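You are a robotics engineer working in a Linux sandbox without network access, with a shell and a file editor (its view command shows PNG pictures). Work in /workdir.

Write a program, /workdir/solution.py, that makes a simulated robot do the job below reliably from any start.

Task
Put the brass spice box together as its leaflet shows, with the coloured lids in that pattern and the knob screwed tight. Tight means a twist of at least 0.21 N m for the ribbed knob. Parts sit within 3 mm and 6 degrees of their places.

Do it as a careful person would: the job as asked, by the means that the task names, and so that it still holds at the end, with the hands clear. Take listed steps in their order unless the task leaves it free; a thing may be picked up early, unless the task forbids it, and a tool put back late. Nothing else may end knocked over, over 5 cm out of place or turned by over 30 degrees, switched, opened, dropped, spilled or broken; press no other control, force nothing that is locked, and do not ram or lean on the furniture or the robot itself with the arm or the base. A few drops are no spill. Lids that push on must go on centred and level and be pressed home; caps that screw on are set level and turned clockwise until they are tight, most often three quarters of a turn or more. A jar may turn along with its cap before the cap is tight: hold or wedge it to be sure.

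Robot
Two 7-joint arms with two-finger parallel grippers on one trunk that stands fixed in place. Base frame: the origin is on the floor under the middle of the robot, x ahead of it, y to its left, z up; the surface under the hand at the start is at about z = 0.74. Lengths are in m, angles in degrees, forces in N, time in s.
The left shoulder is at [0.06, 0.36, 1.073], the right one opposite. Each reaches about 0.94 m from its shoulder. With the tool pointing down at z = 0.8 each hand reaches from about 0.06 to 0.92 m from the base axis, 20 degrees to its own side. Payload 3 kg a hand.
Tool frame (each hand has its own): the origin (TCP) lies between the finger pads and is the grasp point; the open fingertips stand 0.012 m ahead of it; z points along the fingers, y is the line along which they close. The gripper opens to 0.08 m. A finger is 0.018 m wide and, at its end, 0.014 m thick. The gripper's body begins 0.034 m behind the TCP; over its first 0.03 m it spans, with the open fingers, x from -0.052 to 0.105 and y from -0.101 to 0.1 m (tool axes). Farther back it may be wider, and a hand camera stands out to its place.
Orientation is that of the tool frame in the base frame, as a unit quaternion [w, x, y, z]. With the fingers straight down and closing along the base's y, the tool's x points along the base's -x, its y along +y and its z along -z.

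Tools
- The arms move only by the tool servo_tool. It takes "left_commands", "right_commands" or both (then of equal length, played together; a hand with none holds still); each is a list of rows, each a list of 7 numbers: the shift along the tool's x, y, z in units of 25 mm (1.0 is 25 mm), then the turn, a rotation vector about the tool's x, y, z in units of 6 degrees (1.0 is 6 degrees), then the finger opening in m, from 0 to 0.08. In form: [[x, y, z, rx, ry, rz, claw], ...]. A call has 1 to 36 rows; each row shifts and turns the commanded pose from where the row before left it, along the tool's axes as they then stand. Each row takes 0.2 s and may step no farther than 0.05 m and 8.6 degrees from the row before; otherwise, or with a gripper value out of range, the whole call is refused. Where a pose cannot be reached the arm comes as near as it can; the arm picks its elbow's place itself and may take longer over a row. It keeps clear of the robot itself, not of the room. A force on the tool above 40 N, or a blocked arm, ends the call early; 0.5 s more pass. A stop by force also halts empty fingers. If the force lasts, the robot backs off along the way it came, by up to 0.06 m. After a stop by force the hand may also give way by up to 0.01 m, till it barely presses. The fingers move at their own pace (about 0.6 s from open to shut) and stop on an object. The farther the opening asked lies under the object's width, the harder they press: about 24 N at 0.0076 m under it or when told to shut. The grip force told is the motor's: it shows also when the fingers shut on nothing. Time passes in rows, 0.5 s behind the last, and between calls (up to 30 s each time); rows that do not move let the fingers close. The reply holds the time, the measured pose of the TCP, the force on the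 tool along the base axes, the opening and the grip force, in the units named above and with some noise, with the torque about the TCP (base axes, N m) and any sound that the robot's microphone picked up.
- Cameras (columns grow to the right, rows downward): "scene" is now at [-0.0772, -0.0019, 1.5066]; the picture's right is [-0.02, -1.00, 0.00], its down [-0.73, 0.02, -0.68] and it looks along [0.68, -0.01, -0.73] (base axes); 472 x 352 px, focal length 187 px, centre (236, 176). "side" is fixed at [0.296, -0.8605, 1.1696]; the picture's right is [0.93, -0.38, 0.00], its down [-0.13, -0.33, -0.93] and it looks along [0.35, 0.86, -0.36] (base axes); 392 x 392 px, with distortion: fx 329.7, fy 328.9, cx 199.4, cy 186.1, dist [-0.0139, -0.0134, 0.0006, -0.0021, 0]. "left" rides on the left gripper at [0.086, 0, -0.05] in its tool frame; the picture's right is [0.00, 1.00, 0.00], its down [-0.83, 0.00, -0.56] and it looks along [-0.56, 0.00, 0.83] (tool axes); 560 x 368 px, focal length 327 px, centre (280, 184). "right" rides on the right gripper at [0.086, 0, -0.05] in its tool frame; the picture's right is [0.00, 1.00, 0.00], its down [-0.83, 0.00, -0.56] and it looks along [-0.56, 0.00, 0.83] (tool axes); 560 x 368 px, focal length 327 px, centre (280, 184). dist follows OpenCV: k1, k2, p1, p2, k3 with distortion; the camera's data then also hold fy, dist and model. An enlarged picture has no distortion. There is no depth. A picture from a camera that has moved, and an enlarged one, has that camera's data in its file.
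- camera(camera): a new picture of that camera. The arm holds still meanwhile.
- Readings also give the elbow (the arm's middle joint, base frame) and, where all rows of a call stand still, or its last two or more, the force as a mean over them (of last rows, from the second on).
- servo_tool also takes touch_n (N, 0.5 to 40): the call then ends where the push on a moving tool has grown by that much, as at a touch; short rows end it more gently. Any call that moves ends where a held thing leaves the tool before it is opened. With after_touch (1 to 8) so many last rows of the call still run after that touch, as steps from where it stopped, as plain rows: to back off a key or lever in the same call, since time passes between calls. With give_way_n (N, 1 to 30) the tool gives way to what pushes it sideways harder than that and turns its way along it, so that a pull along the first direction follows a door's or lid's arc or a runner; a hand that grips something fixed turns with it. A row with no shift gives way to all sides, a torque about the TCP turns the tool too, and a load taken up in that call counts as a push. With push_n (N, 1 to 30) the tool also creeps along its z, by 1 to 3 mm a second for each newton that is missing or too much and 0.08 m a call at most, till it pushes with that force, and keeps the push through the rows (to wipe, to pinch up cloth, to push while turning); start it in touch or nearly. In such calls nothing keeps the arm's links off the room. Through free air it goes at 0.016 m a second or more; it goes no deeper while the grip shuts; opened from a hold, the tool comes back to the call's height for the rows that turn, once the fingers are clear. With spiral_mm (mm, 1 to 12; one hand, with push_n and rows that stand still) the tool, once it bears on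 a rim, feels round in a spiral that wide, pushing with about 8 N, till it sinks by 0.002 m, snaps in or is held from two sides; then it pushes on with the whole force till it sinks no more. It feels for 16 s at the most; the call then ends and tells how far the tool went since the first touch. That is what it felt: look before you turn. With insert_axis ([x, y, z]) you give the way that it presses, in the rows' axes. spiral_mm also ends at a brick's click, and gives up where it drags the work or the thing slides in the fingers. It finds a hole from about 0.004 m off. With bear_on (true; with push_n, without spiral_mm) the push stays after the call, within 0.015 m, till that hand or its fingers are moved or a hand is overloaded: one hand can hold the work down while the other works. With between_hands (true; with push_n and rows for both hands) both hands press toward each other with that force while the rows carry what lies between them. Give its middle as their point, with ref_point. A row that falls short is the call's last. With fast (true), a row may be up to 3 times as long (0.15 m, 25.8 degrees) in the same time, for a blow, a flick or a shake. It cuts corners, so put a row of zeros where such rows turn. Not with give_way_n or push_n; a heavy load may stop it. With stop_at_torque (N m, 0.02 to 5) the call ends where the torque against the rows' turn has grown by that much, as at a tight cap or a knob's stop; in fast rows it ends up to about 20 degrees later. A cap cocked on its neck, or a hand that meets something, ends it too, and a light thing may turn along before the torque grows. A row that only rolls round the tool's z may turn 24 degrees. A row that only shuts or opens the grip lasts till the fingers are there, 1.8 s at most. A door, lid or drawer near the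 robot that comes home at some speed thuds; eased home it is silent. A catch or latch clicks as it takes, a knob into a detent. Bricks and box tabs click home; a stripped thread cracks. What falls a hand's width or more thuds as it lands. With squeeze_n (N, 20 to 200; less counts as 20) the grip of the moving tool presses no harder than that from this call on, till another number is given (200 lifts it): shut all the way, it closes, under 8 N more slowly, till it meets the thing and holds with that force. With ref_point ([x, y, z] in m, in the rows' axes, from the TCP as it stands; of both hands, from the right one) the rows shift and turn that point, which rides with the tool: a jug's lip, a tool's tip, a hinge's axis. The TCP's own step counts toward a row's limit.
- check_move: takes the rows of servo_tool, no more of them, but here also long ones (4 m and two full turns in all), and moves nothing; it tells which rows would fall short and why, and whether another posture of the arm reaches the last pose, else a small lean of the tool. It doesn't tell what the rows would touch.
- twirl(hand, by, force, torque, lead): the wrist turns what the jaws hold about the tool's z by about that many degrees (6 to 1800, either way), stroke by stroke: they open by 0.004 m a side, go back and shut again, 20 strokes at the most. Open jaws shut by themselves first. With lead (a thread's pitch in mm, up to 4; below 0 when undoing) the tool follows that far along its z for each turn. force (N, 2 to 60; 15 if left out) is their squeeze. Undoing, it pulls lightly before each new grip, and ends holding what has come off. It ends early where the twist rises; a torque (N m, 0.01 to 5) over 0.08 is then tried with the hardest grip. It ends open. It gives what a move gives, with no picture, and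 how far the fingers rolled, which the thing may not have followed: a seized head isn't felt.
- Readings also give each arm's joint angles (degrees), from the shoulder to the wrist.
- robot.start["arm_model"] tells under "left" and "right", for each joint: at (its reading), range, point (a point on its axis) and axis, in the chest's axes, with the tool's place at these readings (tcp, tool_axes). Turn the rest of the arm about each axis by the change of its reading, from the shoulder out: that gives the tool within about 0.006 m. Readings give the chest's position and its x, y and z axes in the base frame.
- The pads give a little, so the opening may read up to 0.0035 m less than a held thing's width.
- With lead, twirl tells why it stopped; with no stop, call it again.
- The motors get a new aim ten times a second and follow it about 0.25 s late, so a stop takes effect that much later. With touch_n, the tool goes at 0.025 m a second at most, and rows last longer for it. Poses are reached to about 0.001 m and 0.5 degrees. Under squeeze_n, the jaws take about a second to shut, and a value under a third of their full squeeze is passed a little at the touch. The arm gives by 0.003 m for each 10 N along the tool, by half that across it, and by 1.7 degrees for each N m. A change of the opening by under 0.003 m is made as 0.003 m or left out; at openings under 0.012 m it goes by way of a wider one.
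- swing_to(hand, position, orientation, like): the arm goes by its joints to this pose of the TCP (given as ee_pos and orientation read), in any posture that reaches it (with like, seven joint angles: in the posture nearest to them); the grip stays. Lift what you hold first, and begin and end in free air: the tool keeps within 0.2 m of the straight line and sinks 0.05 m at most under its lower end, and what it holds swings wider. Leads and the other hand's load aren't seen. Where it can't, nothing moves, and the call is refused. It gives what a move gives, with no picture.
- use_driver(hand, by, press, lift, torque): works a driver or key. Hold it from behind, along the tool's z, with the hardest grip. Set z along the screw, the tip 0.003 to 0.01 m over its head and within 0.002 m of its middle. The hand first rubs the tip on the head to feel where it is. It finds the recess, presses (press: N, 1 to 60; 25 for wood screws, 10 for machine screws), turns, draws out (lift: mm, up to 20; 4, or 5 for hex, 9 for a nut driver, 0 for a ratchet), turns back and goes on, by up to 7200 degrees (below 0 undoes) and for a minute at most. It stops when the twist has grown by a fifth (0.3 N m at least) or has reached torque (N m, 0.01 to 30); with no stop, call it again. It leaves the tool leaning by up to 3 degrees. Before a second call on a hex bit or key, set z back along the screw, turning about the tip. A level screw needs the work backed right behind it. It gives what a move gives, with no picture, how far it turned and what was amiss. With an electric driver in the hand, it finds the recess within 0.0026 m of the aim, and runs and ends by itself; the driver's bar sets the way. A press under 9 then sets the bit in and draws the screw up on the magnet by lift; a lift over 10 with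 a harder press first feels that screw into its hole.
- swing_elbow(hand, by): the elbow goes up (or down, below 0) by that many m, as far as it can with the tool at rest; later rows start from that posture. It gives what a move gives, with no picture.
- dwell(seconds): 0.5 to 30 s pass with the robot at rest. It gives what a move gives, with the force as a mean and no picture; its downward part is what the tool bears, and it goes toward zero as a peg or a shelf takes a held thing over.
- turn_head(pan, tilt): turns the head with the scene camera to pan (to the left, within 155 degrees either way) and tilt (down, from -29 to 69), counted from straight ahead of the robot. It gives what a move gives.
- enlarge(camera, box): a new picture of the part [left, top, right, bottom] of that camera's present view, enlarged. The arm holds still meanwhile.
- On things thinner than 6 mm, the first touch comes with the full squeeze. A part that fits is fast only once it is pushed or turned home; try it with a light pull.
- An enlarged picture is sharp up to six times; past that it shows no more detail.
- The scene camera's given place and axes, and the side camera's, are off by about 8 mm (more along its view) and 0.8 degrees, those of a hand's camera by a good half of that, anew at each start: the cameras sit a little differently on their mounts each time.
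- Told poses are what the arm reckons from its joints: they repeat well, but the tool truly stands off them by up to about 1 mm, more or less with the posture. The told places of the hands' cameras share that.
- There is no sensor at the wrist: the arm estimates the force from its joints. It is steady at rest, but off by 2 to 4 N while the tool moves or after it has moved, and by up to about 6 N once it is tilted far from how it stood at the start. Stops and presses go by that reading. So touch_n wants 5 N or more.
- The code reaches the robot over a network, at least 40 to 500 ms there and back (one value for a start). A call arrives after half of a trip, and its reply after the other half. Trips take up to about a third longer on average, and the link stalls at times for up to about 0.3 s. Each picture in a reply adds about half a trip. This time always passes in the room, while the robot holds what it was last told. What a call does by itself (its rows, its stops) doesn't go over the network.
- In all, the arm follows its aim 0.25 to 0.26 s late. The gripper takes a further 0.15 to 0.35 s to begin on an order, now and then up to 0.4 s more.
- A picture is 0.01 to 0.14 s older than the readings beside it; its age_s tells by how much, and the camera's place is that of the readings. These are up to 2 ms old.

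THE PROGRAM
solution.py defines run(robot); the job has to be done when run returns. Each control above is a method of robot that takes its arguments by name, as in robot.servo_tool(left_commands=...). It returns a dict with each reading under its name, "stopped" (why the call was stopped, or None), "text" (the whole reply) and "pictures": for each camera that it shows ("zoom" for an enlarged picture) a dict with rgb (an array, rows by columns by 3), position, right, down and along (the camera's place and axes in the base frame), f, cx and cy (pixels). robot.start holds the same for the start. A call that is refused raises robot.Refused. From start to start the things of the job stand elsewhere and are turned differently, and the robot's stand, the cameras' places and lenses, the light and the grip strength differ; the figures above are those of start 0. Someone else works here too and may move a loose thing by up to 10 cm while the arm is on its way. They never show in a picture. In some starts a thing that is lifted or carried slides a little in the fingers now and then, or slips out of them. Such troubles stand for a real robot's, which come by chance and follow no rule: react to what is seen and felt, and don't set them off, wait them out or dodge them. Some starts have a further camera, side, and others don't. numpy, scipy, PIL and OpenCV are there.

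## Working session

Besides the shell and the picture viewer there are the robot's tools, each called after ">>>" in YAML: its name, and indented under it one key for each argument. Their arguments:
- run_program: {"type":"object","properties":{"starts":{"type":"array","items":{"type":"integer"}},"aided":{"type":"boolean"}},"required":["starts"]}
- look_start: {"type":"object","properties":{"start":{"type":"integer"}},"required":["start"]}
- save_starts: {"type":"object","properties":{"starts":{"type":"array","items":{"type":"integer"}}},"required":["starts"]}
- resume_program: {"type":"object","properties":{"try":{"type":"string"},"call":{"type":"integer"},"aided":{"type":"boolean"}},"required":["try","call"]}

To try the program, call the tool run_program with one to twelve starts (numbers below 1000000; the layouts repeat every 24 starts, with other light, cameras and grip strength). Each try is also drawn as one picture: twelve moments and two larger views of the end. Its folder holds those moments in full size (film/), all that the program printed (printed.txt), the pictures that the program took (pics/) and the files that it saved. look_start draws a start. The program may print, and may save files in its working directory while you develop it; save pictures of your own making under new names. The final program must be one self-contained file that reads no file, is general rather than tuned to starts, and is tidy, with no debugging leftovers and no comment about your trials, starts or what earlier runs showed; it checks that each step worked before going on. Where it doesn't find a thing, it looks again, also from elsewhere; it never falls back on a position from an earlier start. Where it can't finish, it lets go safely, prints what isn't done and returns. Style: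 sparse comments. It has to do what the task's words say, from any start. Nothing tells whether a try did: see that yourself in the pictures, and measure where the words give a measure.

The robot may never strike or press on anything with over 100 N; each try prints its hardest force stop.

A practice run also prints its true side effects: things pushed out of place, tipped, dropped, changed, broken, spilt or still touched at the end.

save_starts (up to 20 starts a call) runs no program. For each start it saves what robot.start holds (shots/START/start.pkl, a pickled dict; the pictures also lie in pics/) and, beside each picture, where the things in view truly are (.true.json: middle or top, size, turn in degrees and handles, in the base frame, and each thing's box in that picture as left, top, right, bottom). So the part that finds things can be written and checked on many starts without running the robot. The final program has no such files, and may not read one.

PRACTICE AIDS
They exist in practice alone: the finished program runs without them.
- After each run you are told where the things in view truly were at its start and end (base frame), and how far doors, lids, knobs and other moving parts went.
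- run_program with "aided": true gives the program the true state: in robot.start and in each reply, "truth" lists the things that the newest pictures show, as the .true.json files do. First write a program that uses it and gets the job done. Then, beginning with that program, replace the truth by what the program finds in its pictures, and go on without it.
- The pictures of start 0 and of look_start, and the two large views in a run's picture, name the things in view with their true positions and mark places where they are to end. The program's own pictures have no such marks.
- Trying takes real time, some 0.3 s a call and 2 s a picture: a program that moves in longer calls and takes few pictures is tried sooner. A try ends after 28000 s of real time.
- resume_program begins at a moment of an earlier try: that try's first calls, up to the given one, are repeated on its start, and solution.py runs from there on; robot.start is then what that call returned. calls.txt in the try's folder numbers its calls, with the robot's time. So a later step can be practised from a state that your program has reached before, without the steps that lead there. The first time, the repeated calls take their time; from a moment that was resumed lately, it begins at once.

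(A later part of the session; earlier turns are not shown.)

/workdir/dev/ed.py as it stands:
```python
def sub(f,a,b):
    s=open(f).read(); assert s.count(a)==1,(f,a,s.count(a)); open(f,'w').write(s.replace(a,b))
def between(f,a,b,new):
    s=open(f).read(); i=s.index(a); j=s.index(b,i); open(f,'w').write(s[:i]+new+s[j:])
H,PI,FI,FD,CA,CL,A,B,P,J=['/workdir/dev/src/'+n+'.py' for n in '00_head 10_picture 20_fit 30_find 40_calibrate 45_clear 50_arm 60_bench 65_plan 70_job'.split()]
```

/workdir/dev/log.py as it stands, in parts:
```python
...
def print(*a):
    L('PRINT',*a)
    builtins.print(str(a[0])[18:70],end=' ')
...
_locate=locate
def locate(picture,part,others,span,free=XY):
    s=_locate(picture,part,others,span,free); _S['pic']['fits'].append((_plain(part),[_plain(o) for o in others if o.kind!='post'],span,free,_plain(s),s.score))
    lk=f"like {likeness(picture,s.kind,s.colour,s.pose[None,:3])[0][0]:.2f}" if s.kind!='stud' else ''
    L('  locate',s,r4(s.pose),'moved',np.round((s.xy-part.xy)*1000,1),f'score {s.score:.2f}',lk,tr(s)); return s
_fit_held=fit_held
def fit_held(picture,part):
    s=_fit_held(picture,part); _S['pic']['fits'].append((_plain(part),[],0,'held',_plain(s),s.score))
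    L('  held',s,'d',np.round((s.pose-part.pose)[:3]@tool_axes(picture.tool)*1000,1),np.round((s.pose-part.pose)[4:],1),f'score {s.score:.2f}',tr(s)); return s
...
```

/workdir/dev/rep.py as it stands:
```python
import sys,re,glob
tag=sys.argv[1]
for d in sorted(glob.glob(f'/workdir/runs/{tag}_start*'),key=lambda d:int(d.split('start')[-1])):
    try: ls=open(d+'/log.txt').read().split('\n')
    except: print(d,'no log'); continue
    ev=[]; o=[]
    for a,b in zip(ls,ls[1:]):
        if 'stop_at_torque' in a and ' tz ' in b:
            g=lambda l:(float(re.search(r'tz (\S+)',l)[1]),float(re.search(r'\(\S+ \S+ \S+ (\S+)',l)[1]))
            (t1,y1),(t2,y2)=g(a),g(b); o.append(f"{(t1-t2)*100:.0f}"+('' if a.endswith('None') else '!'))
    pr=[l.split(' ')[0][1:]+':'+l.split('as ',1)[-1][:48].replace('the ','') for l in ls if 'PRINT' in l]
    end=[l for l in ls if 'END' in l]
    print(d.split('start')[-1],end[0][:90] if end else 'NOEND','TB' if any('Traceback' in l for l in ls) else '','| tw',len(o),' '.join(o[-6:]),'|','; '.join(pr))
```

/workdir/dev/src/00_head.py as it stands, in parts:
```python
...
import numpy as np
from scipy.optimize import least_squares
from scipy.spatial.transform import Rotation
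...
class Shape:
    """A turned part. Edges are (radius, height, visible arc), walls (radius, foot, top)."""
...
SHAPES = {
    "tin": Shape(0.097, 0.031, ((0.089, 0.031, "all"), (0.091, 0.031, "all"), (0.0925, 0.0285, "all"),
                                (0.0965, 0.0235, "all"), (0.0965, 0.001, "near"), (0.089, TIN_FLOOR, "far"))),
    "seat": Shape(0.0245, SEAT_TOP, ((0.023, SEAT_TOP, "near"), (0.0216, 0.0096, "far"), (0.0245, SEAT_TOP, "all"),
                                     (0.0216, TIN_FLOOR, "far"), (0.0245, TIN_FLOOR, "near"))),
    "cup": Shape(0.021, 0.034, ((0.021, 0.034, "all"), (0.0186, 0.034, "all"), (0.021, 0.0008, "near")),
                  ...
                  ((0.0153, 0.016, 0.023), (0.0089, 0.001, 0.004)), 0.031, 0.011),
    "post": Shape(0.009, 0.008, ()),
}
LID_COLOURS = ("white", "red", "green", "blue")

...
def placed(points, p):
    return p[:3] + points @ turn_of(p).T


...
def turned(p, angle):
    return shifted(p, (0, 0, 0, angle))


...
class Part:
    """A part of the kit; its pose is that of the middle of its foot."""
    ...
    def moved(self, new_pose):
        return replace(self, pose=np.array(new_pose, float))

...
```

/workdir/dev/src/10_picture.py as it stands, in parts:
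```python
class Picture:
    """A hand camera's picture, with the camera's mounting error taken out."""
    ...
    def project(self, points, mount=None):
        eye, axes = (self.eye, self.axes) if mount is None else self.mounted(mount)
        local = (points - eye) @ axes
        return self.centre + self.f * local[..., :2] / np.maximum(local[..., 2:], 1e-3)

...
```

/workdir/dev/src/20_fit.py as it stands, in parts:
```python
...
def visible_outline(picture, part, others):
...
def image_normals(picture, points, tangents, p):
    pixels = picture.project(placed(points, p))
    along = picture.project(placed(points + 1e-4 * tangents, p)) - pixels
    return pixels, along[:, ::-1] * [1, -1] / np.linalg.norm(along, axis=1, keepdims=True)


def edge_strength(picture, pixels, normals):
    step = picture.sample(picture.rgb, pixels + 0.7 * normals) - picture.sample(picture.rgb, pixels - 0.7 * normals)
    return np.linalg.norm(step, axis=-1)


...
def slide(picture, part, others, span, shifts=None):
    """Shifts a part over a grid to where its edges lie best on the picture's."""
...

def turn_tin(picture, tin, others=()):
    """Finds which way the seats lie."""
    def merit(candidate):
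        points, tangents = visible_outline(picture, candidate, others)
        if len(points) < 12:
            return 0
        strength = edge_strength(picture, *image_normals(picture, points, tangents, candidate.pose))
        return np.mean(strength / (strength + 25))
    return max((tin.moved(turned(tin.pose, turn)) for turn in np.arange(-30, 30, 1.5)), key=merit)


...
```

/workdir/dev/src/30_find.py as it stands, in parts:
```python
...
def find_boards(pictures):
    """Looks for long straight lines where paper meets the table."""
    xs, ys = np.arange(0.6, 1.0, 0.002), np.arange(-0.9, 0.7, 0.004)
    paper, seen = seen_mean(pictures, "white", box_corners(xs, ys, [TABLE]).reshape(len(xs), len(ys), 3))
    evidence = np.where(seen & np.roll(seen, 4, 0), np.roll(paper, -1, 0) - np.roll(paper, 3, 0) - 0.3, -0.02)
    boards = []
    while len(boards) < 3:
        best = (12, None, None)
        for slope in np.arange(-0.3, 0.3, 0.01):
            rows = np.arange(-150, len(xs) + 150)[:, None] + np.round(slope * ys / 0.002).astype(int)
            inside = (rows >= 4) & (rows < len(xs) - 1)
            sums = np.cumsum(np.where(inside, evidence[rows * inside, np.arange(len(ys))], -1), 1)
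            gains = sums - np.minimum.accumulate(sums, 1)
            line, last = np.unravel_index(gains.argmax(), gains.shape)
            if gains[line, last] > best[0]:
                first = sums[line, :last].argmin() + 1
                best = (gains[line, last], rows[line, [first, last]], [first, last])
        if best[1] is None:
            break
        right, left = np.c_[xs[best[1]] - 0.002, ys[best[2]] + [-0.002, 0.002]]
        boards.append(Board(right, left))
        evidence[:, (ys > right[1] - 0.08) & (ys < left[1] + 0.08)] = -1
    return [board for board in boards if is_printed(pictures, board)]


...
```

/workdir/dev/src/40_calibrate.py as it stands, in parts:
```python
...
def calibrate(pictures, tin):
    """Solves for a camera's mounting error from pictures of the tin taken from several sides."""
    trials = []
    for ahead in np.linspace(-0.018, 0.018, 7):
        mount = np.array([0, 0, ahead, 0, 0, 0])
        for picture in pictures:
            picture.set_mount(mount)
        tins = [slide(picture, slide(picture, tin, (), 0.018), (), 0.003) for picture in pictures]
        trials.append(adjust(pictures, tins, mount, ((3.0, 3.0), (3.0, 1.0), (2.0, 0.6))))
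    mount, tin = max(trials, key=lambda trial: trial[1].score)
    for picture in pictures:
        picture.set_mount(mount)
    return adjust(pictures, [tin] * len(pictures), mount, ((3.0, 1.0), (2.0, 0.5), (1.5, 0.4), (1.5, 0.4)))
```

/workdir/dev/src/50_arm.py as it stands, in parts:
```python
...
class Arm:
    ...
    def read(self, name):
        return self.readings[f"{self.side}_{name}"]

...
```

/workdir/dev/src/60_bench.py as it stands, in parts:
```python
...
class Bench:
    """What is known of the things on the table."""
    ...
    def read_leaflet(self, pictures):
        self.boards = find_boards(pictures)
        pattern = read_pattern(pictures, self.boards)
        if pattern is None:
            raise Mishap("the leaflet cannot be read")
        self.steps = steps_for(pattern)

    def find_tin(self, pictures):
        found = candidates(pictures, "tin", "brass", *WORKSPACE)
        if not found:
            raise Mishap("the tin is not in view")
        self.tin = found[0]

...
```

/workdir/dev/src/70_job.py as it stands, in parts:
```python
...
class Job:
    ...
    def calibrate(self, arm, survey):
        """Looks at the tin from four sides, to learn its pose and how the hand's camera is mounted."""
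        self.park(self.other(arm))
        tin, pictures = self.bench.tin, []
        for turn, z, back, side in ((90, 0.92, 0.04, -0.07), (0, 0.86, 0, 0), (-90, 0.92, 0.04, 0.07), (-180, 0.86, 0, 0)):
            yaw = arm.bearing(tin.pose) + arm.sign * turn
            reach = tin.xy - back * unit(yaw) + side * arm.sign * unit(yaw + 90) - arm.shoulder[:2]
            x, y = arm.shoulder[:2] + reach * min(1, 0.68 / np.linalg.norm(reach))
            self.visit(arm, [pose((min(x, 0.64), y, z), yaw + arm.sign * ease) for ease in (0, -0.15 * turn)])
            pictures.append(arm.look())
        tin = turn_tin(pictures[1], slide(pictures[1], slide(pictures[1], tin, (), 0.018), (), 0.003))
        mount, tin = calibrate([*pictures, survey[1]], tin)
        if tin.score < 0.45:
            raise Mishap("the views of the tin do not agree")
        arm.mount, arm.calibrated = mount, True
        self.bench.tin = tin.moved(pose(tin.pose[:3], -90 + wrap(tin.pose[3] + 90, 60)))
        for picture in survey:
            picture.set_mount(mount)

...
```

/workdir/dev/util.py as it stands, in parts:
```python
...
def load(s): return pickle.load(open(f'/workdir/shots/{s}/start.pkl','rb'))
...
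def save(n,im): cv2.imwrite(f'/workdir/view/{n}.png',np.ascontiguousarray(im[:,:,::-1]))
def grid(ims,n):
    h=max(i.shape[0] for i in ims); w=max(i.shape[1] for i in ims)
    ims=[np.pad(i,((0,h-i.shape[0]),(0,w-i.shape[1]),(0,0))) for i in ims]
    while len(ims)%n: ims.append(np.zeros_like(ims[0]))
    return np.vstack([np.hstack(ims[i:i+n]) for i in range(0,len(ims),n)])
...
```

>>> run_program:
  starts: [0,2,5,6,9,10,16,21]
  aided: true

```text
start 0: the program ran to its end; ended at 787 s after 712 calls; force stops 0; side effects: none; picture: runs/019_start0/film.png
truly, at the start (base frame, m): round spice tin middle [0.485, -0.001, 0.755], turned 14.0 degrees; spice cup middle [0.741, 0.031, 0.757], turned -170.0 degrees; spice cup middle [0.546, -0.264, 0.757], turned 83.0 degrees; spice cup middle [0.611, -0.266, 0.757], turned 71.0 degrees; spice cup middle [0.602, -0.175, 0.757], turned 74.0 degrees; spice cup middle [0.637, -0.343, 0.757], turned 154.0 degrees; spice cup middle [0.376, -0.217, 0.757], turned 130.0 degrees; spice cup middle [0.815, -0.278, 0.757], turned 46.0 degrees; white cup lid middle [0.653, 0.027, 0.75], turned 79.0 degrees; red cup lid middle [0.396, -0.301, 0.75], turned -120.0 degrees; green cup lid middle [0.759, -0.072, 0.75], turned 61.0 degrees; blue cup lid middle [0.717, -0.259, 0.75], turned 178.0 degrees; red cup lid middle [0.942, -0.275, 0.75], turned -29.0 degrees; green cup lid middle [0.765, -0.349, 0.75], turned -14.0 degrees; blue cup lid middle [0.676, -0.058, 0.75], turned -164.0 degrees; glazed cover middle [0.598, 0.251, 0.773], turned -89.0 degrees
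truly, at the end (base frame, m): round spice tin middle [0.485, -0.001, 0.755], turned 14.0 degrees; spice cup middle [0.447, 0.039, 0.761], turned -154.0 degrees; spice cup middle [0.471, -0.055, 0.761], turned 124.0 degrees; spice cup middle [0.525, -0.041, 0.761], turned 172.0 degrees; spice cup middle [0.54, 0.013, 0.761], turned 59.0 degrees; spice cup middle [0.501, 0.053, 0.761], turned -143.0 degrees; spice cup middle [0.486, -0.001, 0.761], turned 161.0 degrees; spice cup middle [0.431, -0.014, 0.761], turned -149.0 degrees; white cup lid middle [0.485, -0.002, 0.782], turned 53.0 degrees; red cup lid middle [0.471, -0.055, 0.782], turned -79.0 degrees; green cup lid middle [0.759, -0.072, 0.75], turned 61.0 degrees; blue cup lid middle [0.54, 0.013, 0.782], turned -138.0 degrees; red cup lid middle [0.942, -0.275, 0.75], turned -29.0 degrees; green cup lid middle [0.526, -0.04, 0.782], turned 34.0 degrees; blue cup lid middle [0.676, -0.058, 0.75], turned -164.0 degrees; glazed cover middle [0.598, 0.251, 0.773], turned -89.0 degrees
no red lid can be taken. no red lid can be taken. no red lid can be taken. no red lid can be taken. no red lid can be taken. no red lid can be taken. no red lid can be taken. no red lid can be taken. no red lid can be taken. no red lid can be taken. no red lid can be taken. no red lid can be taken. no red lid can be taken. no red lid can be taken.

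start 2: the program ran to its end; ended at 869 s after 767 calls; force stops 0; side effects: none; picture: runs/019_start2/film.png
truly, at the start (base frame, m): round spice tin middle [0.607, 0.1, 0.755], turned -90.0 degrees; spice cup middle [0.465, -0.032, 0.757], turned 80.0 degrees; spice cup middle [0.642, -0.077, 0.757], turned -115.0 degrees; spice cup middle [0.578, -0.23, 0.757], turned 91.0 degrees; spice cup middle [0.67, -0.25, 0.757], turned -140.0 degrees; spice cup middle [0.44, -0.2, 0.757], turned 147.0 degrees; spice cup middle [0.463, -0.277, 0.757], turned 53.0 degrees; spice cup middle [0.335, 0.002, 0.757], turned 99.0 degrees; white cup lid middle [0.751, 0.204, 0.75], turned -22.0 degrees; red cup lid middle [0.638, -0.165, 0.75], turned -117.0 degrees; green cup lid middle [0.772, 0.015, 0.75], turned 8.0 degrees; blue cup lid middle [0.443, 0.063, 0.75], turned 39.0 degrees; red cup lid middle [0.755, -0.122, 0.75], turned -76.0 degrees; green cup lid middle [0.778, -0.224, 0.75], turned -124.0 degrees; blue cup lid middle [0.74, -0.055, 0.75], turned -102.0 degrees; glazed cover middle [0.632, 0.346, 0.773], turned -89.0 degrees
truly, at the end (base frame, m): round spice tin middle [0.607, 0.1, 0.755], turned -90.0 degrees; spice cup middle [0.655, 0.129, 0.761], turned 60.0 degrees; spice cup middle [0.558, 0.072, 0.761], turned 35.0 degrees; spice cup middle [0.607, 0.156, 0.761], turned 145.0 degrees; spice cup middle [0.558, 0.128, 0.761], turned -35.0 degrees; spice cup middle [0.607, 0.099, 0.761], turned -180.0 degrees; spice cup middle [0.656, 0.072, 0.761], turned -169.0 degrees; spice cup middle [0.607, 0.044, 0.761], turned 106.0 degrees; white cup lid middle [0.607, 0.099, 0.782], turned -50.0 degrees; red cup lid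 middle [0.608, 0.044, 0.782], turned -84.0 degrees; green cup lid middle [0.558, 0.128, 0.782], turned 132.0 degrees; blue cup lid middle [0.655, 0.129, 0.782], turned 44.0 degrees; red cup lid middle [0.607, 0.156, 0.782], turned -30.0 degrees; green cup lid middle [0.656, 0.072, 0.782], turned -62.0 degrees; blue cup lid middle [0.558, 0.072, 0.782], turned -70.0 degrees; glazed cover middle [0.632, 0.346, 0.773], turned -89.0 degrees
the views of the tin do not agree. the cup slipped out of the fingers. the blue lid is not where it was seen. the green lid slipped out of the fingers. the cover is not where it was seen. the cover is not where it was seen. no cover is to be seen. no cover is to be seen. no cover is to be seen. no cover is to be seen. no cover is to be seen. no cover is to be seen. no cover is to be seen. no cover is to be seen.

start 5: the program ran to its end; ended at 772 s after 590 calls; force stops 0; side effects: none; picture: runs/019_start5/film.png
truly, at the start (base frame, m): round spice tin middle [0.58, 0.008, 0.755], turned -83.0 degrees; spice cup middle [0.417, -0.062, 0.757], turned 146.0 degrees; spice cup middle [0.693, -0.145, 0.757], turned -171.0 degrees; spice cup middle [0.53, -0.265, 0.757], turned -19.0 degrees; spice cup middle [0.741, -0.053, 0.757], turned -73.0 degrees; spice cup middle [0.722, -0.262, 0.757], turned 126.0 degrees; spice cup middle [0.554, -0.351, 0.757], turned 85.0 degrees; spice cup middle [0.645, -0.276, 0.757], turned 102.0 degrees; white cup lid middle [0.909, -0.257, 0.75], turned -85.0 degrees; red cup lid middle [0.375, -0.24, 0.75], turned 159.0 degrees; green cup lid middle [0.552, -0.184, 0.75], turned -15.0 degrees; blue cup lid middle [0.76, 0.069, 0.75], turned 51.0 degrees; red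 cup lid middle [0.83, -0.277, 0.75], turned 24.0 degrees; green cup lid middle [0.667, -0.349, 0.75], turned -34.0 degrees; blue cup lid middle [0.761, -0.171, 0.75], turned 105.0 degrees; glazed cover middle [0.607, 0.245, 0.773], turned -90.0 degrees
truly, at the end (base frame, m): round spice tin middle [0.58, 0.008, 0.755], turned -83.0 degrees; spice cup middle [0.58, 0.009, 0.761], turned 158.0 degrees; spice cup middle [0.529, 0.03, 0.761], turned -55.0 degrees; spice cup middle [0.587, -0.048, 0.761], turned 16.0 degrees; spice cup middle [0.536, -0.026, 0.761], turned 88.0 degrees; spice cup middle [0.573, 0.064, 0.761], turned -169.0 degrees; spice cup middle [0.632, -0.013, 0.761], turned 20.0 degrees; spice cup middle [0.625, 0.043, 0.761], turned 120.0 degrees; white cup lid middle [0.58, 0.009, 0.782], turned -46.0 degrees; red cup lid middle [0.587, -0.047, 0.782], turned -175.0 degrees; green cup lid middle [0.632, -0.012, 0.782], turned 11.0 degrees; blue cup lid middle [0.536, -0.026, 0.782], turned 20.0 degrees; red cup lid middle [0.573, 0.065, 0.782], turned 73.0 degrees; green cup lid middle [0.529, 0.029, 0.782], turned -33.0 degrees; blue cup lid middle [0.625, 0.043, 0.782], turned 141.0 degrees; glazed cover middle [0.581, 0.008, 0.795], turned -131.0 degrees

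start 6: the program ran to its end; ended at 664 s after 535 calls; force stops 0; side effects: none; picture: runs/019_start6/film.png
truly, at the start (base frame, m): round spice tin middle [0.448, 0.015, 0.755], turned -85.0 degrees; spice cup middle [0.563, -0.149, 0.757], turned -11.0 degrees; spice cup middle [0.6, -0.069, 0.757], turned 101.0 degrees; spice cup middle [0.924, -0.261, 0.757], turned 53.0 degrees; spice cup middle [0.417, -0.297, 0.757], turned -141.0 degrees; spice cup middle [0.603, -0.253, 0.757], turned 95.0 degrees; spice cup middle [0.524, -0.328, 0.757], turned 118.0 degrees; spice cup middle [0.693, -0.051, 0.757], turned 78.0 degrees; white cup lid middle [0.646, 0.037, 0.75], turned 173.0 degrees; red cup lid middle [0.729, -0.146, 0.75], turned 79.0 degrees; green cup lid middle [0.668, -0.336, 0.75], turned -103.0 degrees; blue cup lid middle [0.764, 0.113, 0.75], turned 24.0 degrees; red cup lid middle [0.843, -0.356, 0.75], turned 172.0 degrees; green cup lid middle [0.496, -0.136, 0.75], turned 70.0 degrees; blue cup lid middle [0.506, -0.242, 0.75], turned 39.0 degrees; glazed cover middle [0.616, 0.242, 0.773], turned -89.0 degrees
truly, at the end (base frame, m): round spice tin middle [0.448, 0.015, 0.755], turned -85.0 degrees; spice cup middle [0.5, -0.008, 0.761], turned 100.0 degrees; spice cup middle [0.443, 0.07, 0.761], turned 146.0 degrees; spice cup middle [0.924, -0.261, 0.757], turned 53.0 degrees; spice cup middle [0.448, 0.015, 0.761], turned -98.0 degrees; spice cup middle [0.494, 0.046, 0.761], turned 107.0 degrees; spice cup middle [0.453, -0.041, 0.761], turned 139.0 degrees; spice cup middle [0.398, 0.038, 0.761], turned -173.0 degrees; white cup lid middle [0.646, 0.037, 0.75], turned 173.0 degrees; red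 cup lid middle [0.729, -0.146, 0.75], turned 79.0 degrees; green cup lid middle [0.668, -0.336, 0.75], turned -103.0 degrees; blue cup lid middle [0.764, 0.113, 0.75], turned 24.0 degrees; red cup lid middle [0.843, -0.356, 0.75], turned 172.0 degrees; green cup lid middle [0.496, -0.136, 0.75], turned 70.0 degrees; blue cup lid middle [0.506, -0.242, 0.75], turned 39.0 degrees; glazed cover middle [0.616, 0.242, 0.773], turned -89.0 degrees
the views of the tin do not agree. the cup is not where it was seen. the cup slipped out of the fingers. the cup is not where it was seen. no cup can be taken. no cup can be taken. no cup can be taken. no cup can be taken. no cup can be taken. no cup can be taken. no cup is to be seen. no cup can be taken. no cup can be taken. no cup can be taken.

start 9: the program ran to its end; ended at 965 s after 768 calls; force stops 0; side effects: none; picture: runs/019_start9/film.png
truly, at the start (base frame, m): round spice tin middle [0.615, 0.17, 0.755], turned -88.0 degrees; spice cup middle [0.542, -0.056, 0.757], turned -74.0 degrees; spice cup middle [0.396, 0.136, 0.757], turned 0.0 degrees; spice cup middle [0.68, -0.018, 0.757], turned 103.0 degrees; spice cup middle [0.577, 0.016, 0.757], turned -161.0 degrees; spice cup middle [0.448, -0.146, 0.757], turned -59.0 degrees; spice cup middle [0.613, -0.157, 0.757], turned 169.0 degrees; spice cup middle [0.838, -0.077, 0.757], turned -69.0 degrees; white cup lid middle [0.754, 0.074, 0.75], turned 89.0 degrees; red cup lid middle [0.676, -0.086, 0.75], turned 81.0 degrees; green cup lid middle [0.764, -0.081, 0.75], turned 114.0 degrees; blue cup lid middle [0.473, 0.247, 0.75], turned 166.0 degrees; red cup lid middle [0.753, -0.172, 0.75], turned -107.0 degrees; green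 cup lid middle [0.683, -0.204, 0.75], turned 99.0 degrees; blue cup lid middle [0.473, 0.095, 0.75], turned -11.0 degrees; glazed cover middle [0.568, 0.387, 0.773], turned -89.0 degrees
truly, at the end (base frame, m): round spice tin middle [0.616, 0.17, 0.755], turned -88.0 degrees; spice cup middle [0.665, 0.143, 0.761], turned 23.0 degrees; spice cup middle [0.616, 0.169, 0.761], turned 0.0 degrees; spice cup middle [0.614, 0.225, 0.761], turned 96.0 degrees; spice cup middle [0.663, 0.198, 0.761], turned 137.0 degrees; spice cup middle [0.617, 0.113, 0.761], turned -32.0 degrees; spice cup middle [0.566, 0.197, 0.761], turned -78.0 degrees; spice cup middle [0.568, 0.14, 0.761], turned -158.0 degrees; white cup lid middle [0.616, 0.169, 0.782], turned 55.0 degrees; red cup lid middle [0.617, 0.114, 0.782], turned 112.0 degrees; green cup lid middle [0.566, 0.197, 0.782], turned 155.0 degrees; blue cup lid middle [0.664, 0.198, 0.782], turned 152.0 degrees; red cup lid middle [0.615, 0.225, 0.782], turned -100.0 degrees; green cup lid middle [0.666, 0.144, 0.782], turned 133.0 degrees; blue cup lid middle [0.568, 0.139, 0.782], turned -17.0 degrees; glazed cover middle [0.568, 0.387, 0.773], turned -89.0 degrees
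the views of the tin do not agree. the cup is not where it was seen. the cover is not where it was seen. the cover is not where it was seen. no cover is to be seen. no cover is to be seen. no cover is to be seen. no cover is to be seen. no cover is to be seen. no cover is to be seen. no cover is to be seen. no cover is to be seen. no cover is to be seen. no cover is to be seen.

start 10: the program ran to its end; ended at 1062 s after 756 calls; force stops 0; side effects: none; picture: runs/019_start10/film.png
truly, at the start (base frame, m): round spice tin middle [0.474, -0.005, 0.755], turned 117.0 degrees; spice cup middle [0.661, 0.037, 0.757], turned 21.0 degrees; spice cup middle [0.505, -0.183, 0.757], turned -13.0 degrees; spice cup middle [0.532, -0.276, 0.757], turned 96.0 degrees; spice cup middle [0.665, -0.118, 0.757], turned -123.0 degrees; spice cup middle [0.427, -0.228, 0.757], turned 111.0 degrees; spice cup middle [0.616, -0.291, 0.757], turned 175.0 degrees; spice cup middle [0.692, -0.036, 0.757], turned 34.0 degrees; white cup lid middle [0.749, -0.311, 0.75], turned 146.0 degrees; red cup lid middle [0.591, -0.196, 0.75], turned 73.0 degrees; green cup lid middle [0.756, -0.194, 0.75], turned 168.0 degrees; blue cup lid middle [0.736, 0.136, 0.75], turned 138.0 degrees; red cup lid middle [0.735, 0.048, 0.75], turned 133.0 degrees; green cup lid middle [0.929, -0.253, 0.75], turned -39.0 degrees; blue cup lid middle [0.845, -0.254, 0.75], turned 164.0 degrees; glazed cover middle [0.501, 0.291, 0.773], turned -88.0 degrees
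truly, at the end (base frame, m): round spice tin middle [0.474, -0.004, 0.755], turned 117.0 degrees; spice cup middle [0.418, -0.001, 0.761], turned -80.0 degrees; spice cup middle [0.5, -0.054, 0.761], turned 31.0 degrees; spice cup middle [0.53, -0.007, 0.761], turned 70.0 degrees; spice cup middle [0.448, 0.045, 0.761], turned -49.0 degrees; spice cup middle [0.474, -0.004, 0.761], turned 146.0 degrees; spice cup middle [0.504, 0.043, 0.761], turned -145.0 degrees; spice cup middle [0.445, -0.051, 0.761], turned 44.0 degrees; white cup lid middle [0.474, -0.004, 0.782], turned -162.0 degrees; red cup lid middle [0.499, -0.053, 0.782], turned 105.0 degrees; green cup lid middle [0.53, -0.006, 0.782], turned -153.0 degrees; blue cup lid middle [0.505, 0.042, 0.782], turned 107.0 degrees; red cup lid middle [0.448, 0.044, 0.782], turned 104.0 degrees; green cup lid middle [0.417, -0.001, 0.782], turned 9.0 degrees; blue cup lid middle [0.445, -0.052, 0.782], turned -145.0 degrees; glazed cover middle [0.501, 0.291, 0.773], turned -88.0 degrees
the cover is not where it was seen. the cover is not where it was seen. no cover is to be seen. no cover is to be seen. no cover is to be seen. no cover is to be seen. no cover is to be seen. no cover is to be seen. no cover is to be seen. no cover is to be seen. no cover is to be seen. no cover is to be seen. no cover is to be seen. no cover is to be seen.

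start 16: the program ran to its end; ended at 858 s after 656 calls; force stops 0; side effects: none; picture: runs/019_start16/film.png
truly, at the start (base frame, m): round spice tin middle [0.607, 0.1, 0.755], turned -90.0 degrees; spice cup middle [0.564, -0.099, 0.757], turned 92.0 degrees; spice cup middle [0.416, 0.061, 0.757], turned 55.0 degrees; spice cup middle [0.468, -0.042, 0.757], turned -147.0 degrees; spice cup middle [0.551, -0.185, 0.757], turned 24.0 degrees; spice cup middle [0.476, -0.193, 0.757], turned 105.0 degrees; spice cup middle [0.781, -0.232, 0.757], turned -20.0 degrees; spice cup middle [0.643, -0.138, 0.757], turned -148.0 degrees; white cup lid middle [0.761, 0.195, 0.75], turned 66.0 degrees; red cup lid middle [0.336, -0.044, 0.75], turned -74.0 degrees; green cup lid middle [0.898, -0.172, 0.75], turned -104.0 degrees; blue cup lid middle [0.796, 0.362, 0.75], turned 101.0 degrees; red cup lid middle [0.674, -0.242, 0.75], turned 115.0 degrees; green cup lid middle [0.695, -0.067, 0.75], turned -97.0 degrees; blue cup lid middle [0.547, -0.265, 0.75], turned 45.0 degrees; glazed cover middle [0.585, 0.316, 0.773], turned -86.0 degrees
truly, at the end (base frame, m): round spice tin middle [0.607, 0.1, 0.755], turned -90.0 degrees; spice cup middle [0.607, 0.157, 0.761], turned 133.0 degrees; spice cup middle [0.608, 0.045, 0.761], turned 50.0 degrees; spice cup middle [0.656, 0.072, 0.761], turned -57.0 degrees; spice cup middle [0.656, 0.129, 0.761], turned 17.0 degrees; spice cup middle [0.608, 0.101, 0.761], turned 139.0 degrees; spice cup middle [0.559, 0.073, 0.761], turned 173.0 degrees; spice cup middle [0.558, 0.129, 0.761], turned -39.0 degrees; white cup lid middle [0.607, 0.101, 0.782], turned 40.0 degrees; red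 cup lid middle [0.608, 0.045, 0.782], turned -71.0 degrees; green cup lid middle [0.898, -0.172, 0.75], turned -104.0 degrees; blue cup lid middle [0.796, 0.362, 0.75], turned 101.0 degrees; red cup lid middle [0.607, 0.158, 0.782], turned 125.0 degrees; green cup lid middle [0.657, 0.072, 0.782], turned -71.0 degrees; blue cup lid middle [0.656, 0.13, 0.782], turned 57.0 degrees; glazed cover middle [0.585, 0.316, 0.773], turned -86.0 degrees
the cup slipped out of the fingers. no green lid is to be seen. no green lid is to be seen. no green lid is to be seen. no green lid is to be seen. no green lid is to be seen. no green lid is to be seen. no green lid is to be seen. no green lid is to be seen. no green lid is to be seen. no green lid is to be seen. no green lid is to be seen. no green lid is to be seen. no green lid is to be seen.

start 21: the program ran to its end; ended at 840 s after 620 calls; force stops 0; side effects: none; picture: runs/019_start21/film.png
truly, at the start (base frame, m): round spice tin middle [0.511, -0.108, 0.755], turned -178.0 degrees; spice cup middle [0.431, -0.257, 0.757], turned 96.0 degrees; spice cup middle [0.466, -0.389, 0.757], turned -23.0 degrees; spice cup middle [0.691, -0.41, 0.757], turned 60.0 degrees; spice cup middle [0.542, -0.32, 0.757], turned -66.0 degrees; spice cup middle [0.734, -0.296, 0.757], turned -160.0 degrees; spice cup middle [0.594, -0.423, 0.757], turned 94.0 degrees; spice cup middle [0.576, -0.249, 0.757], turned 168.0 degrees; white cup lid middle [0.677, 0.114, 0.75], turned -141.0 degrees; red cup lid middle [0.854, -0.321, 0.75], turned 135.0 degrees; green cup lid middle [0.9, -0.399, 0.75], turned -178.0 degrees; blue cup lid middle [0.782, -0.135, 0.75], turned -176.0 degrees; red cup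 lid middle [0.763, -0.395, 0.75], turned 70.0 degrees; green cup lid middle [0.682, -0.147, 0.75], turned -107.0 degrees; blue cup lid middle [0.654, -0.244, 0.75], turned 68.0 degrees; glazed cover middle [0.525, 0.128, 0.773], turned -93.0 degrees
truly, at the end (base frame, m): round spice tin middle [0.511, -0.108, 0.755], turned -178.0 degrees; spice cup middle [0.511, -0.107, 0.761], turned 125.0 degrees; spice cup middle [0.485, -0.157, 0.761], turned 37.0 degrees; spice cup middle [0.482, -0.06, 0.761], turned 121.0 degrees; spice cup middle [0.541, -0.155, 0.761], turned 28.0 degrees; spice cup middle [0.455, -0.109, 0.761], turned -13.0 degrees; spice cup middle [0.538, -0.058, 0.761], turned 95.0 degrees; spice cup middle [0.568, -0.106, 0.761], turned 147.0 degrees; white cup lid middle [0.511, -0.108, 0.782], turned 179.0 degrees; red cup lid middle [0.854, -0.321, 0.75], turned 135.0 degrees; green cup lid middle [0.9, -0.399, 0.75], turned -178.0 degrees; blue cup lid middle [0.782, -0.135, 0.75], turned -176.0 degrees; red cup lid middle [0.485, -0.157, 0.782], turned 114.0 degrees; green cup lid middle [0.541, -0.155, 0.782], turned -88.0 degrees; blue cup lid middle [0.568, -0.105, 0.782], turned 99.0 degrees; glazed cover middle [0.525, 0.128, 0.773], turned -93.0 degrees
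the red lid is not where it was seen. no red lid is to be seen. no red lid is to be seen. no red lid is to be seen. no red lid is to be seen. no red lid is to be seen. no red lid is to be seen. no red lid is to be seen. no red lid is to be seen. no red lid is to be seen. no red lid is to be seen. no red lid is to be seen. no red lid is to be seen. no red lid is to be seen.
```

```bash
cd /workdir/runs; python ../dev/rep.py 019 | grep "^5 "; for s in 2 9 10; do grep "locate cover" 019_start$s/log.txt | head -2| cut -c1-150; done; echo; grep -m3 "check:" 019_start0/log.txt | cut -c1-220; grep "PICK.*red" 019_start0/log.txt | sed -n 2,3p; echo; grep -A4 -m1 "PICK.*0\.92" 019_start6/log.txt | cut -c1-200;  grep -A3  "PICK.*(0\.8[4-6]" 019_start21/log.txt | cut -c1-200|head -5; for s in 6 16 21; do grep SURVEY 019_start$s/log.txt | tail -1 | cut -c1-420; done; for s in 2 6 9; do grep -m2 "CAL\|PRINT" 019_start$s/log.txt | cut -c1-150; done
```

```text
5 [590 772s] END todo [] tight True cpu 40  | tw 15 -7 6 -1 4! 15! 4! | 
[554 668s]   locate cover (0.6302 0.3475 0.7400 0.0 0.0 0.0) moved [-3.8  1.5] score 0.42 like 0.73 T[err -1.8 1.5 dz 0.0 tilt 0]
[556 669s]   locate cover (0.6308 0.3478 0.7400 0.0 0.0 0.0) moved [0.6 0.3] score 0.28 like 0.66 T[err -1.2 1.8 dz 0.0 tilt 0]
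[510 693s]   locate cover (0.5669 0.3876 0.7400 0.0 0.0 0.0) moved [ 4.9 -0.4] score 0.49 like 0.57 T[err -1.1 0.6 dz 0.0 tilt 0]
[513 696s]   locate cover (0.5663 0.3875 0.7400 0.0 0.0 0.0) moved [-0.6 -0.2] score 0.36 like 0.53 T[err -1.7 0.5 dz 0.0 tilt 0]
[452 693s]   locate cover (0.4994 0.2913 0.7400 0.0 0.0 0.0) moved [-2.6 -0.7] score 0.57 like 0.73 T[err -1.6 0.3 dz 0.0 tilt 0]
[456 698s]   locate cover (0.4996 0.2921 0.7400 0.0 0.0 0.0) moved [0.2 0.8] score 0.36 like 0.69 T[err -1.4 1.1 dz 0.0 tilt 0]

[351 461s]   check: right hand would fall short: row 9 (row 9: joint 2 at its end (1 is at the shoulder); short by 0.01 m and 0.0 degrees; another posture of the arm reaches the last pose)
[352 461s]   check: right hand would fall short: row 10 (row 10: the arm is stretched; short by 0.01 m and 0.0 degrees; another posture of the arm reaches the last pose)
[353 461s]   check: right hand would fall short: row 10 (row 10: joint 2 at its end (1 is at the shoulder); short by 0.01 m and 0.0 degrees; another posture of the arm reaches the last pose)
[347 456s] PICK right red lid (0.9400 -0.2750 0.7400 0.0 0.0 0.0) n2 (0.9360 -0.2800 0.7663 -128.5 34.2 43.1) room 8 stage
[401 508s] PICK right red lid (0.9400 -0.2780 0.7400 0.0 0.0 0.0) n2 (0.9360 -0.2830 0.7663 -128.7 34.4 42.9) room 8 stage

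[533 653s] SURVEY posts 200 boards [([0.81, -0.79], [0.82, 0.28])] cover [0.616 0.244] 0.95; knob [0.778 0.016] 0.99; green lid [ 0.496 -0.137] 0.99; green lid [ 0.67  -0.335] 0.98; white lid [0.646 0.037] 0.98; red lid [ 0.73  -0.146] 0.95; blue lid [ 0.505 -0.242] 0.88; orange washer [0.76  0.202] 0.87; blue lid [0.763 0.112] 0.86; cup [ 0.712 -0.488] 0.55 MISSING Counter({'red lid': 1})
[654 854s] SURVEY posts 263 boards [([0.81, -0.87], [0.83, 0.3])] cover [0.586 0.316] 0.94; knob [0.76  0.112] 1.00; blue lid [0.796 0.361] 0.82; orange washer [0.88  0.352] 0.76 MISSING Counter({'green lid': 1})
[618 835s] SURVEY posts 196 boards [([0.81, -0.87], [0.83, 0.18])] cover [0.526 0.13 ] 0.94; knob [0.691 0.031] 1.00; blue lid [ 0.784 -0.134] 0.82; orange washer [0.754 0.103] 0.80 MISSING Counter({'red lid': 1, 'green lid': 1})
[38 41s] PRINT Looking again, as the views of the tin do not agree.
[73 86s] CAL left [-3.7 -2.  -7.9] [-0.08 -0.05  0.04] (0.6068 0.1001 0.7400 -90.0 0.0 0.0) 0.58 T[err -0.2 0.1 dz 0.0 tilt 0]
[38 43s] PRINT Looking again, as the views of the tin do not agree.
[73 90s] CAL left [-3.1  3.4  7.9] [-0.08 -0.12  0.3 ] (0.4480 0.0148 0.7400 -84.8 0.0 0.0) 0.67 T[err -0.0 -0.2 dz 0.0 tilt 0]
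[38 45s] PRINT Looking again, as the views of the tin do not agree.
[73 95s] CAL left [-1.3  0.4  7.8] [-0.12 -0.32  0.1 ] (0.6159 0.1700 0.7400 -88.5 0.0 0.0) 0.58 T[err 0.9 0.0 dz 0.0 tilt 0]
```

```bash
cd /workdir/dev; python - <<'E'
from ed import *
sub(FD,'''            gains = sums - np.minimum.accumulate(sums, 1)
''','''            gains = sums - minimum_filter1d(sums, widest, origin=widest // 2, mode="nearest")
''')
sub(FD,'first = sums[line, :last].argmin() + 1','first = last + 1 - sums[line, last::-1][:widest].argmin()')
sub(FD,'''    boards = []
''','''    boards, widest = [], 115
''')
sub(H,'from scipy.optimize','from scipy.ndimage import minimum_filter1d\nfrom scipy.optimize')
sub(CA,'''        tins = [slide(picture, slide(picture, tin, (), 0.018), (), 0.003) for picture in pictures]
''','''        start = turn_tin(pictures[1], slide(pictures[1], replace(tin, kind="rim"), (), 0.018), tin)
        tins = [slide(picture, slide(picture, start, (), 0.018), (), 0.003) for picture in pictures]
''')
s=open(CA).read().replace('turn_tin(pictures[1], slide(pictures[1], replace(tin, kind="rim"), (), 0.018), tin)','turn_tin(pictures[1], tin)'); open(CA,'w').write(s)
between(FI,'def turn_tin','def fit_held','''def turn_tin(picture, tin):
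    """Finds the tin by its rim, and then which way its seats lie."""
    def merit(candidate):
        points, tangents = visible_outline(picture, candidate, ())
        if len(points) < 12:
            return 0
        strength = edge_strength(picture, *image_normals(picture, points, tangents, candidate.pose))
        return np.mean(strength / (strength + 25))

    rim = locate(picture, Part("rim", "brass", tin.pose), (), 0.018)
    turns = np.arange(-180, 180, 2) if tin.contents else np.arange(-30, 30, 1.5)
    return max((tin.moved(turned(rim.pose, turn)) for turn in turns), key=merit)


''')
sub(H,'''    "post": Shape(0.009, 0.008, ()),
}''','''    "post": Shape(0.009, 0.008, ()),
}
SHAPES["rim"] = SHAPES["tin"]''')
sub(J,'''        tin = turn_tin(pictures[1], slide(pictures[1], slide(pictures[1], tin, (), 0.018), (), 0.003))
''','')
sub('log.py','''    s=_locate(picture,part,others,span,free); ''','''    if part.kind=='rim': return _locate(picture,part,others,span,free)
    s=_locate(picture,part,others,span,free); ''')
E
cat > rp.py <<'E'
from util import *
import time,sys
exec(''.join(open(f).read() for f in sorted(glob.glob('/workdir/dev/src/*.py'))))
def recs(d): 
    R=pickle.load(open(f'/workdir/runs/{d}/rec.pkl','rb'))
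    for r in R: r['d']=d
    return R
def rec(d,n): return next(r for r in recs(d) if r['n']==n)
def img(r): return cv2.imread(f"/workdir/runs/{r['d']}/pics/{r['n']:03d}_{r['side']}.png")[:,:,::-1]
def PIC(r,mount=None,tint=None): return Picture(dict(r['shot'],rgb=img(r)),r['tool'],r['opening'],r['mount'] if mount is None else mount,tint or r['tint'])
def part(t): return Part(t[0],t[1],t[2].copy(),0,tuple(part(c) for c in t[3]))
def draw(p,parts,k=1.0,others=()):
    im=cv2.resize(np.clip(p.rgb,0,255).astype(np.uint8),None,fx=k,fy=k,interpolation=cv2.INTER_CUBIC)
    for q in parts:
        pts,_=visible_outline(p,q,others)
        for u,v in p.project(placed(pts,q.pose))*k: cv2.circle(im,(int(u),int(v)),1,(0,255,255),-1)
    return im[::-1,::-1]
def show(r,k=1.0): return draw(PIC(r),[part(f[4]) for f in r['fits']],k)
def runs(*tags): return [d.split('/')[-1] for t in tags for d in sorted(glob.glob(f'/workdir/runs/{t}_start*'),key=lambda d:int(d.split('start')[-1]))]
E
cat > t_r1.py <<'E'
from rp import *
from multiprocessing import Pool
def go(d):
    R=recs(d); tints={s:PIC(next(r for r in R if r['side']==s)).tint for s in('left','right')}
    ps=[PIC(r,tint=tints[r['side']]) for r in R[:6]]; b=Bench(); b.read_leaflet(ps); b.find_tin(ps); t0=time.time()
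    m,tin=calibrate([PIC(r) for r in R[6:10]]+[ps[4]],b.tin)
    return f"{d[4:]} {[(x.right.round(2).tolist(),x.left.round(2).tolist()) for x in b.boards]} {np.round(m[:3]*1000,1)} {tin.score:.2f} {time.time()-t0:.1f}"
with Pool(2) as p:
    for o in p.imap(go,runs('018','019')): print(o)
save('a',grid([show(rec('019_start2',n)) for n in (554,556)]+[show(rec('019_start10',n)) for n in (452,456)],2))
E
python t_r1.py
```

```text
[ WARN:0@0.410] global loadsave.cpp:275 findDecoder imread_('/workdir/runs/018_start3/pics/020_left.png'): can't open/read file: check file path/integrity
[ WARN:0@0.411] global loadsave.cpp:275 findDecoder imread_('/workdir/runs/018_start1/pics/020_left.png'): can't open/read file: check file path/integrity
multiprocessing.pool.RemoteTraceback: 
"""
Traceback (most recent call last):
  File "/workdir/dev/t_r1.py", line 4, in go
    R=recs(d); tints={s:PIC(next(r for r in R if r['side']==s)).tint for s in('left','right')}
                        ~~~^^^^^^^^^^^^^^^^^^^^^^^^^^^^^^^^^^^^
  File "/workdir/dev/rp.py", line 10, in PIC
    def PIC(r,mount=None,tint=None): return Picture(dict(r['shot'],rgb=img(r)),r['tool'],r['opening'],r['mount'] if mount is None else mount,tint or r['tint'])
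                                                                       ~~~^^^
  File "/workdir/dev/rp.py", line 9, in img
    def img(r): return cv2.imread(f"/workdir/runs/{r['d']}/pics/{r['n']:03d}_{r['side']}.png")[:,:,::-1]
                       ~~~~~~~~~~~~~~~~~~~~~~~~~~~~~~~~~~~~~~~~~~~~~~~~~~~~~~~~~~~~~~~~~~~~~~~^^^^^^^^^^
TypeError: 'NoneType' object is not subscriptable
"""

The above exception was the direct cause of the following exception:

Traceback (most recent call last):
  File "/workdir/dev/t_r1.py", line 9, in <module>
    for o in p.imap(go,runs('018','019')): print(o)
             ~~~~~~^^^^^^^^^^^^^^^^^^^^^^
TypeError: 'NoneType' object is not subscriptable
```

View /workdir/view/a.png

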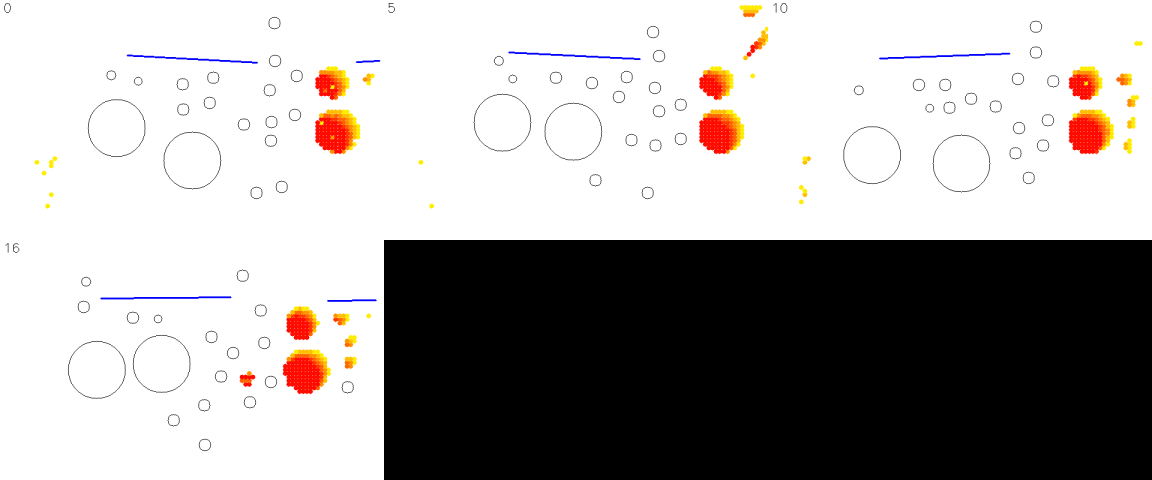

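```bash
cd /workdir/runs; ls 018_start1/pics | grep png | sed -n '1,14p' | tr '\n' ' '; ls 018_start1/pics/*.png | wc -l; grep -c camera 018_start1/calls.txt; grep camera 018_start1/calls.txt | head -8 | tr '\n' ';'; ls 018_start1/pics | grep png | tail -3; cd ../dev; python -c "
from rp import *
print([r['n'] for r in recs('018_start1')][:10], len(recs('018_start1')))"
```

```text
000_left.png 000_right.png 000_scene.png 000_side.png 010_right.png 013_right.png 017_right.png 024_left.png 028_left.png 031_left.png 035_left.png 039_left.png 042_left.png 046_left.png 149
145
8 11.0 s camera;11 13.8 s camera;14 17.1 s camera;20 26.9 s camera;23 30.5 s camera;26 34.0 s camera;29 39.9 s camera;32 43.9 s camera;832_left.png
835_left.png
838_left.png
[8, 11, 14, 20, 23, 26, 29, 32, 35, 38] 145
```

```bash
cd /workdir/dev; python - <<'E'
from ed import *
sub('rp.py',"    for r in R: r['d']=d\n","    F=sorted([f for f in glob.glob(f'/workdir/runs/{d}/pics/*.png') if '/000_' not in f],key=lambda f:int(f.split('/')[-1].split('_')[0]))\n    for r,f in zip(R,F[-len(R):]): r['d']=d; r['f']=f\n")
between('rp.py','def img','def PIC',"def img(r): return cv2.imread(r['f'])[:,:,::-1]\n")
E
python t_r1.py
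```

```text
start1 [([0.84, -0.21], [0.82, 0.21]), ([0.82, -0.87], [0.81, -0.6])] [-1.7  0.1 -6.3] 0.66 14.7
start3 [([0.81, -0.87], [0.81, -0.51]), ([0.83, -0.14], [0.82, 0.29])] [ 2.7 -1.   8.4] 0.64 15.0
start0 [([0.81, -0.21], [0.83, 0.22]), ([0.81, -0.87], [0.81, -0.54])] [6.7 2.6 1.4] 0.60 11.0
start2 [([0.82, -0.18], [0.83, 0.25]), ([0.81, -0.85], [0.81, -0.45])] [-4.  -1.5 -8.1] 0.57 12.1
start5 [([0.82, -0.87], [0.82, -0.55]), ([0.83, -0.21], [0.84, 0.21])] [3.1 0.1 3.6] 0.58 13.8
start6 [([0.82, -0.87], [0.82, -0.55]), ([0.83, -0.14], [0.82, 0.28])] [-2.9  3.4  8.2] 0.66 14.0
start9 [([0.81, -0.83], [0.81, -0.39]), ([0.79, -0.01], [0.84, 0.42])] [-1.2  0.4  7.9] 0.63 13.4
start10 [([0.84, -0.15], [0.82, 0.27]), ([0.82, -0.87], [0.82, -0.5])] [-0.7 -0.2 -2.9] 0.60 13.8
start16 [([0.82, -0.12], [0.82, 0.31]), ([0.81, -0.87], [0.81, -0.45])] [-3.   2.4 -4. ] 0.67 10.2
start21 [([0.82, -0.87], [0.82, -0.6]), ([0.83, -0.25], [0.84, 0.17])] [-0.4  1.6 -6.3] 0.62 11.0
```

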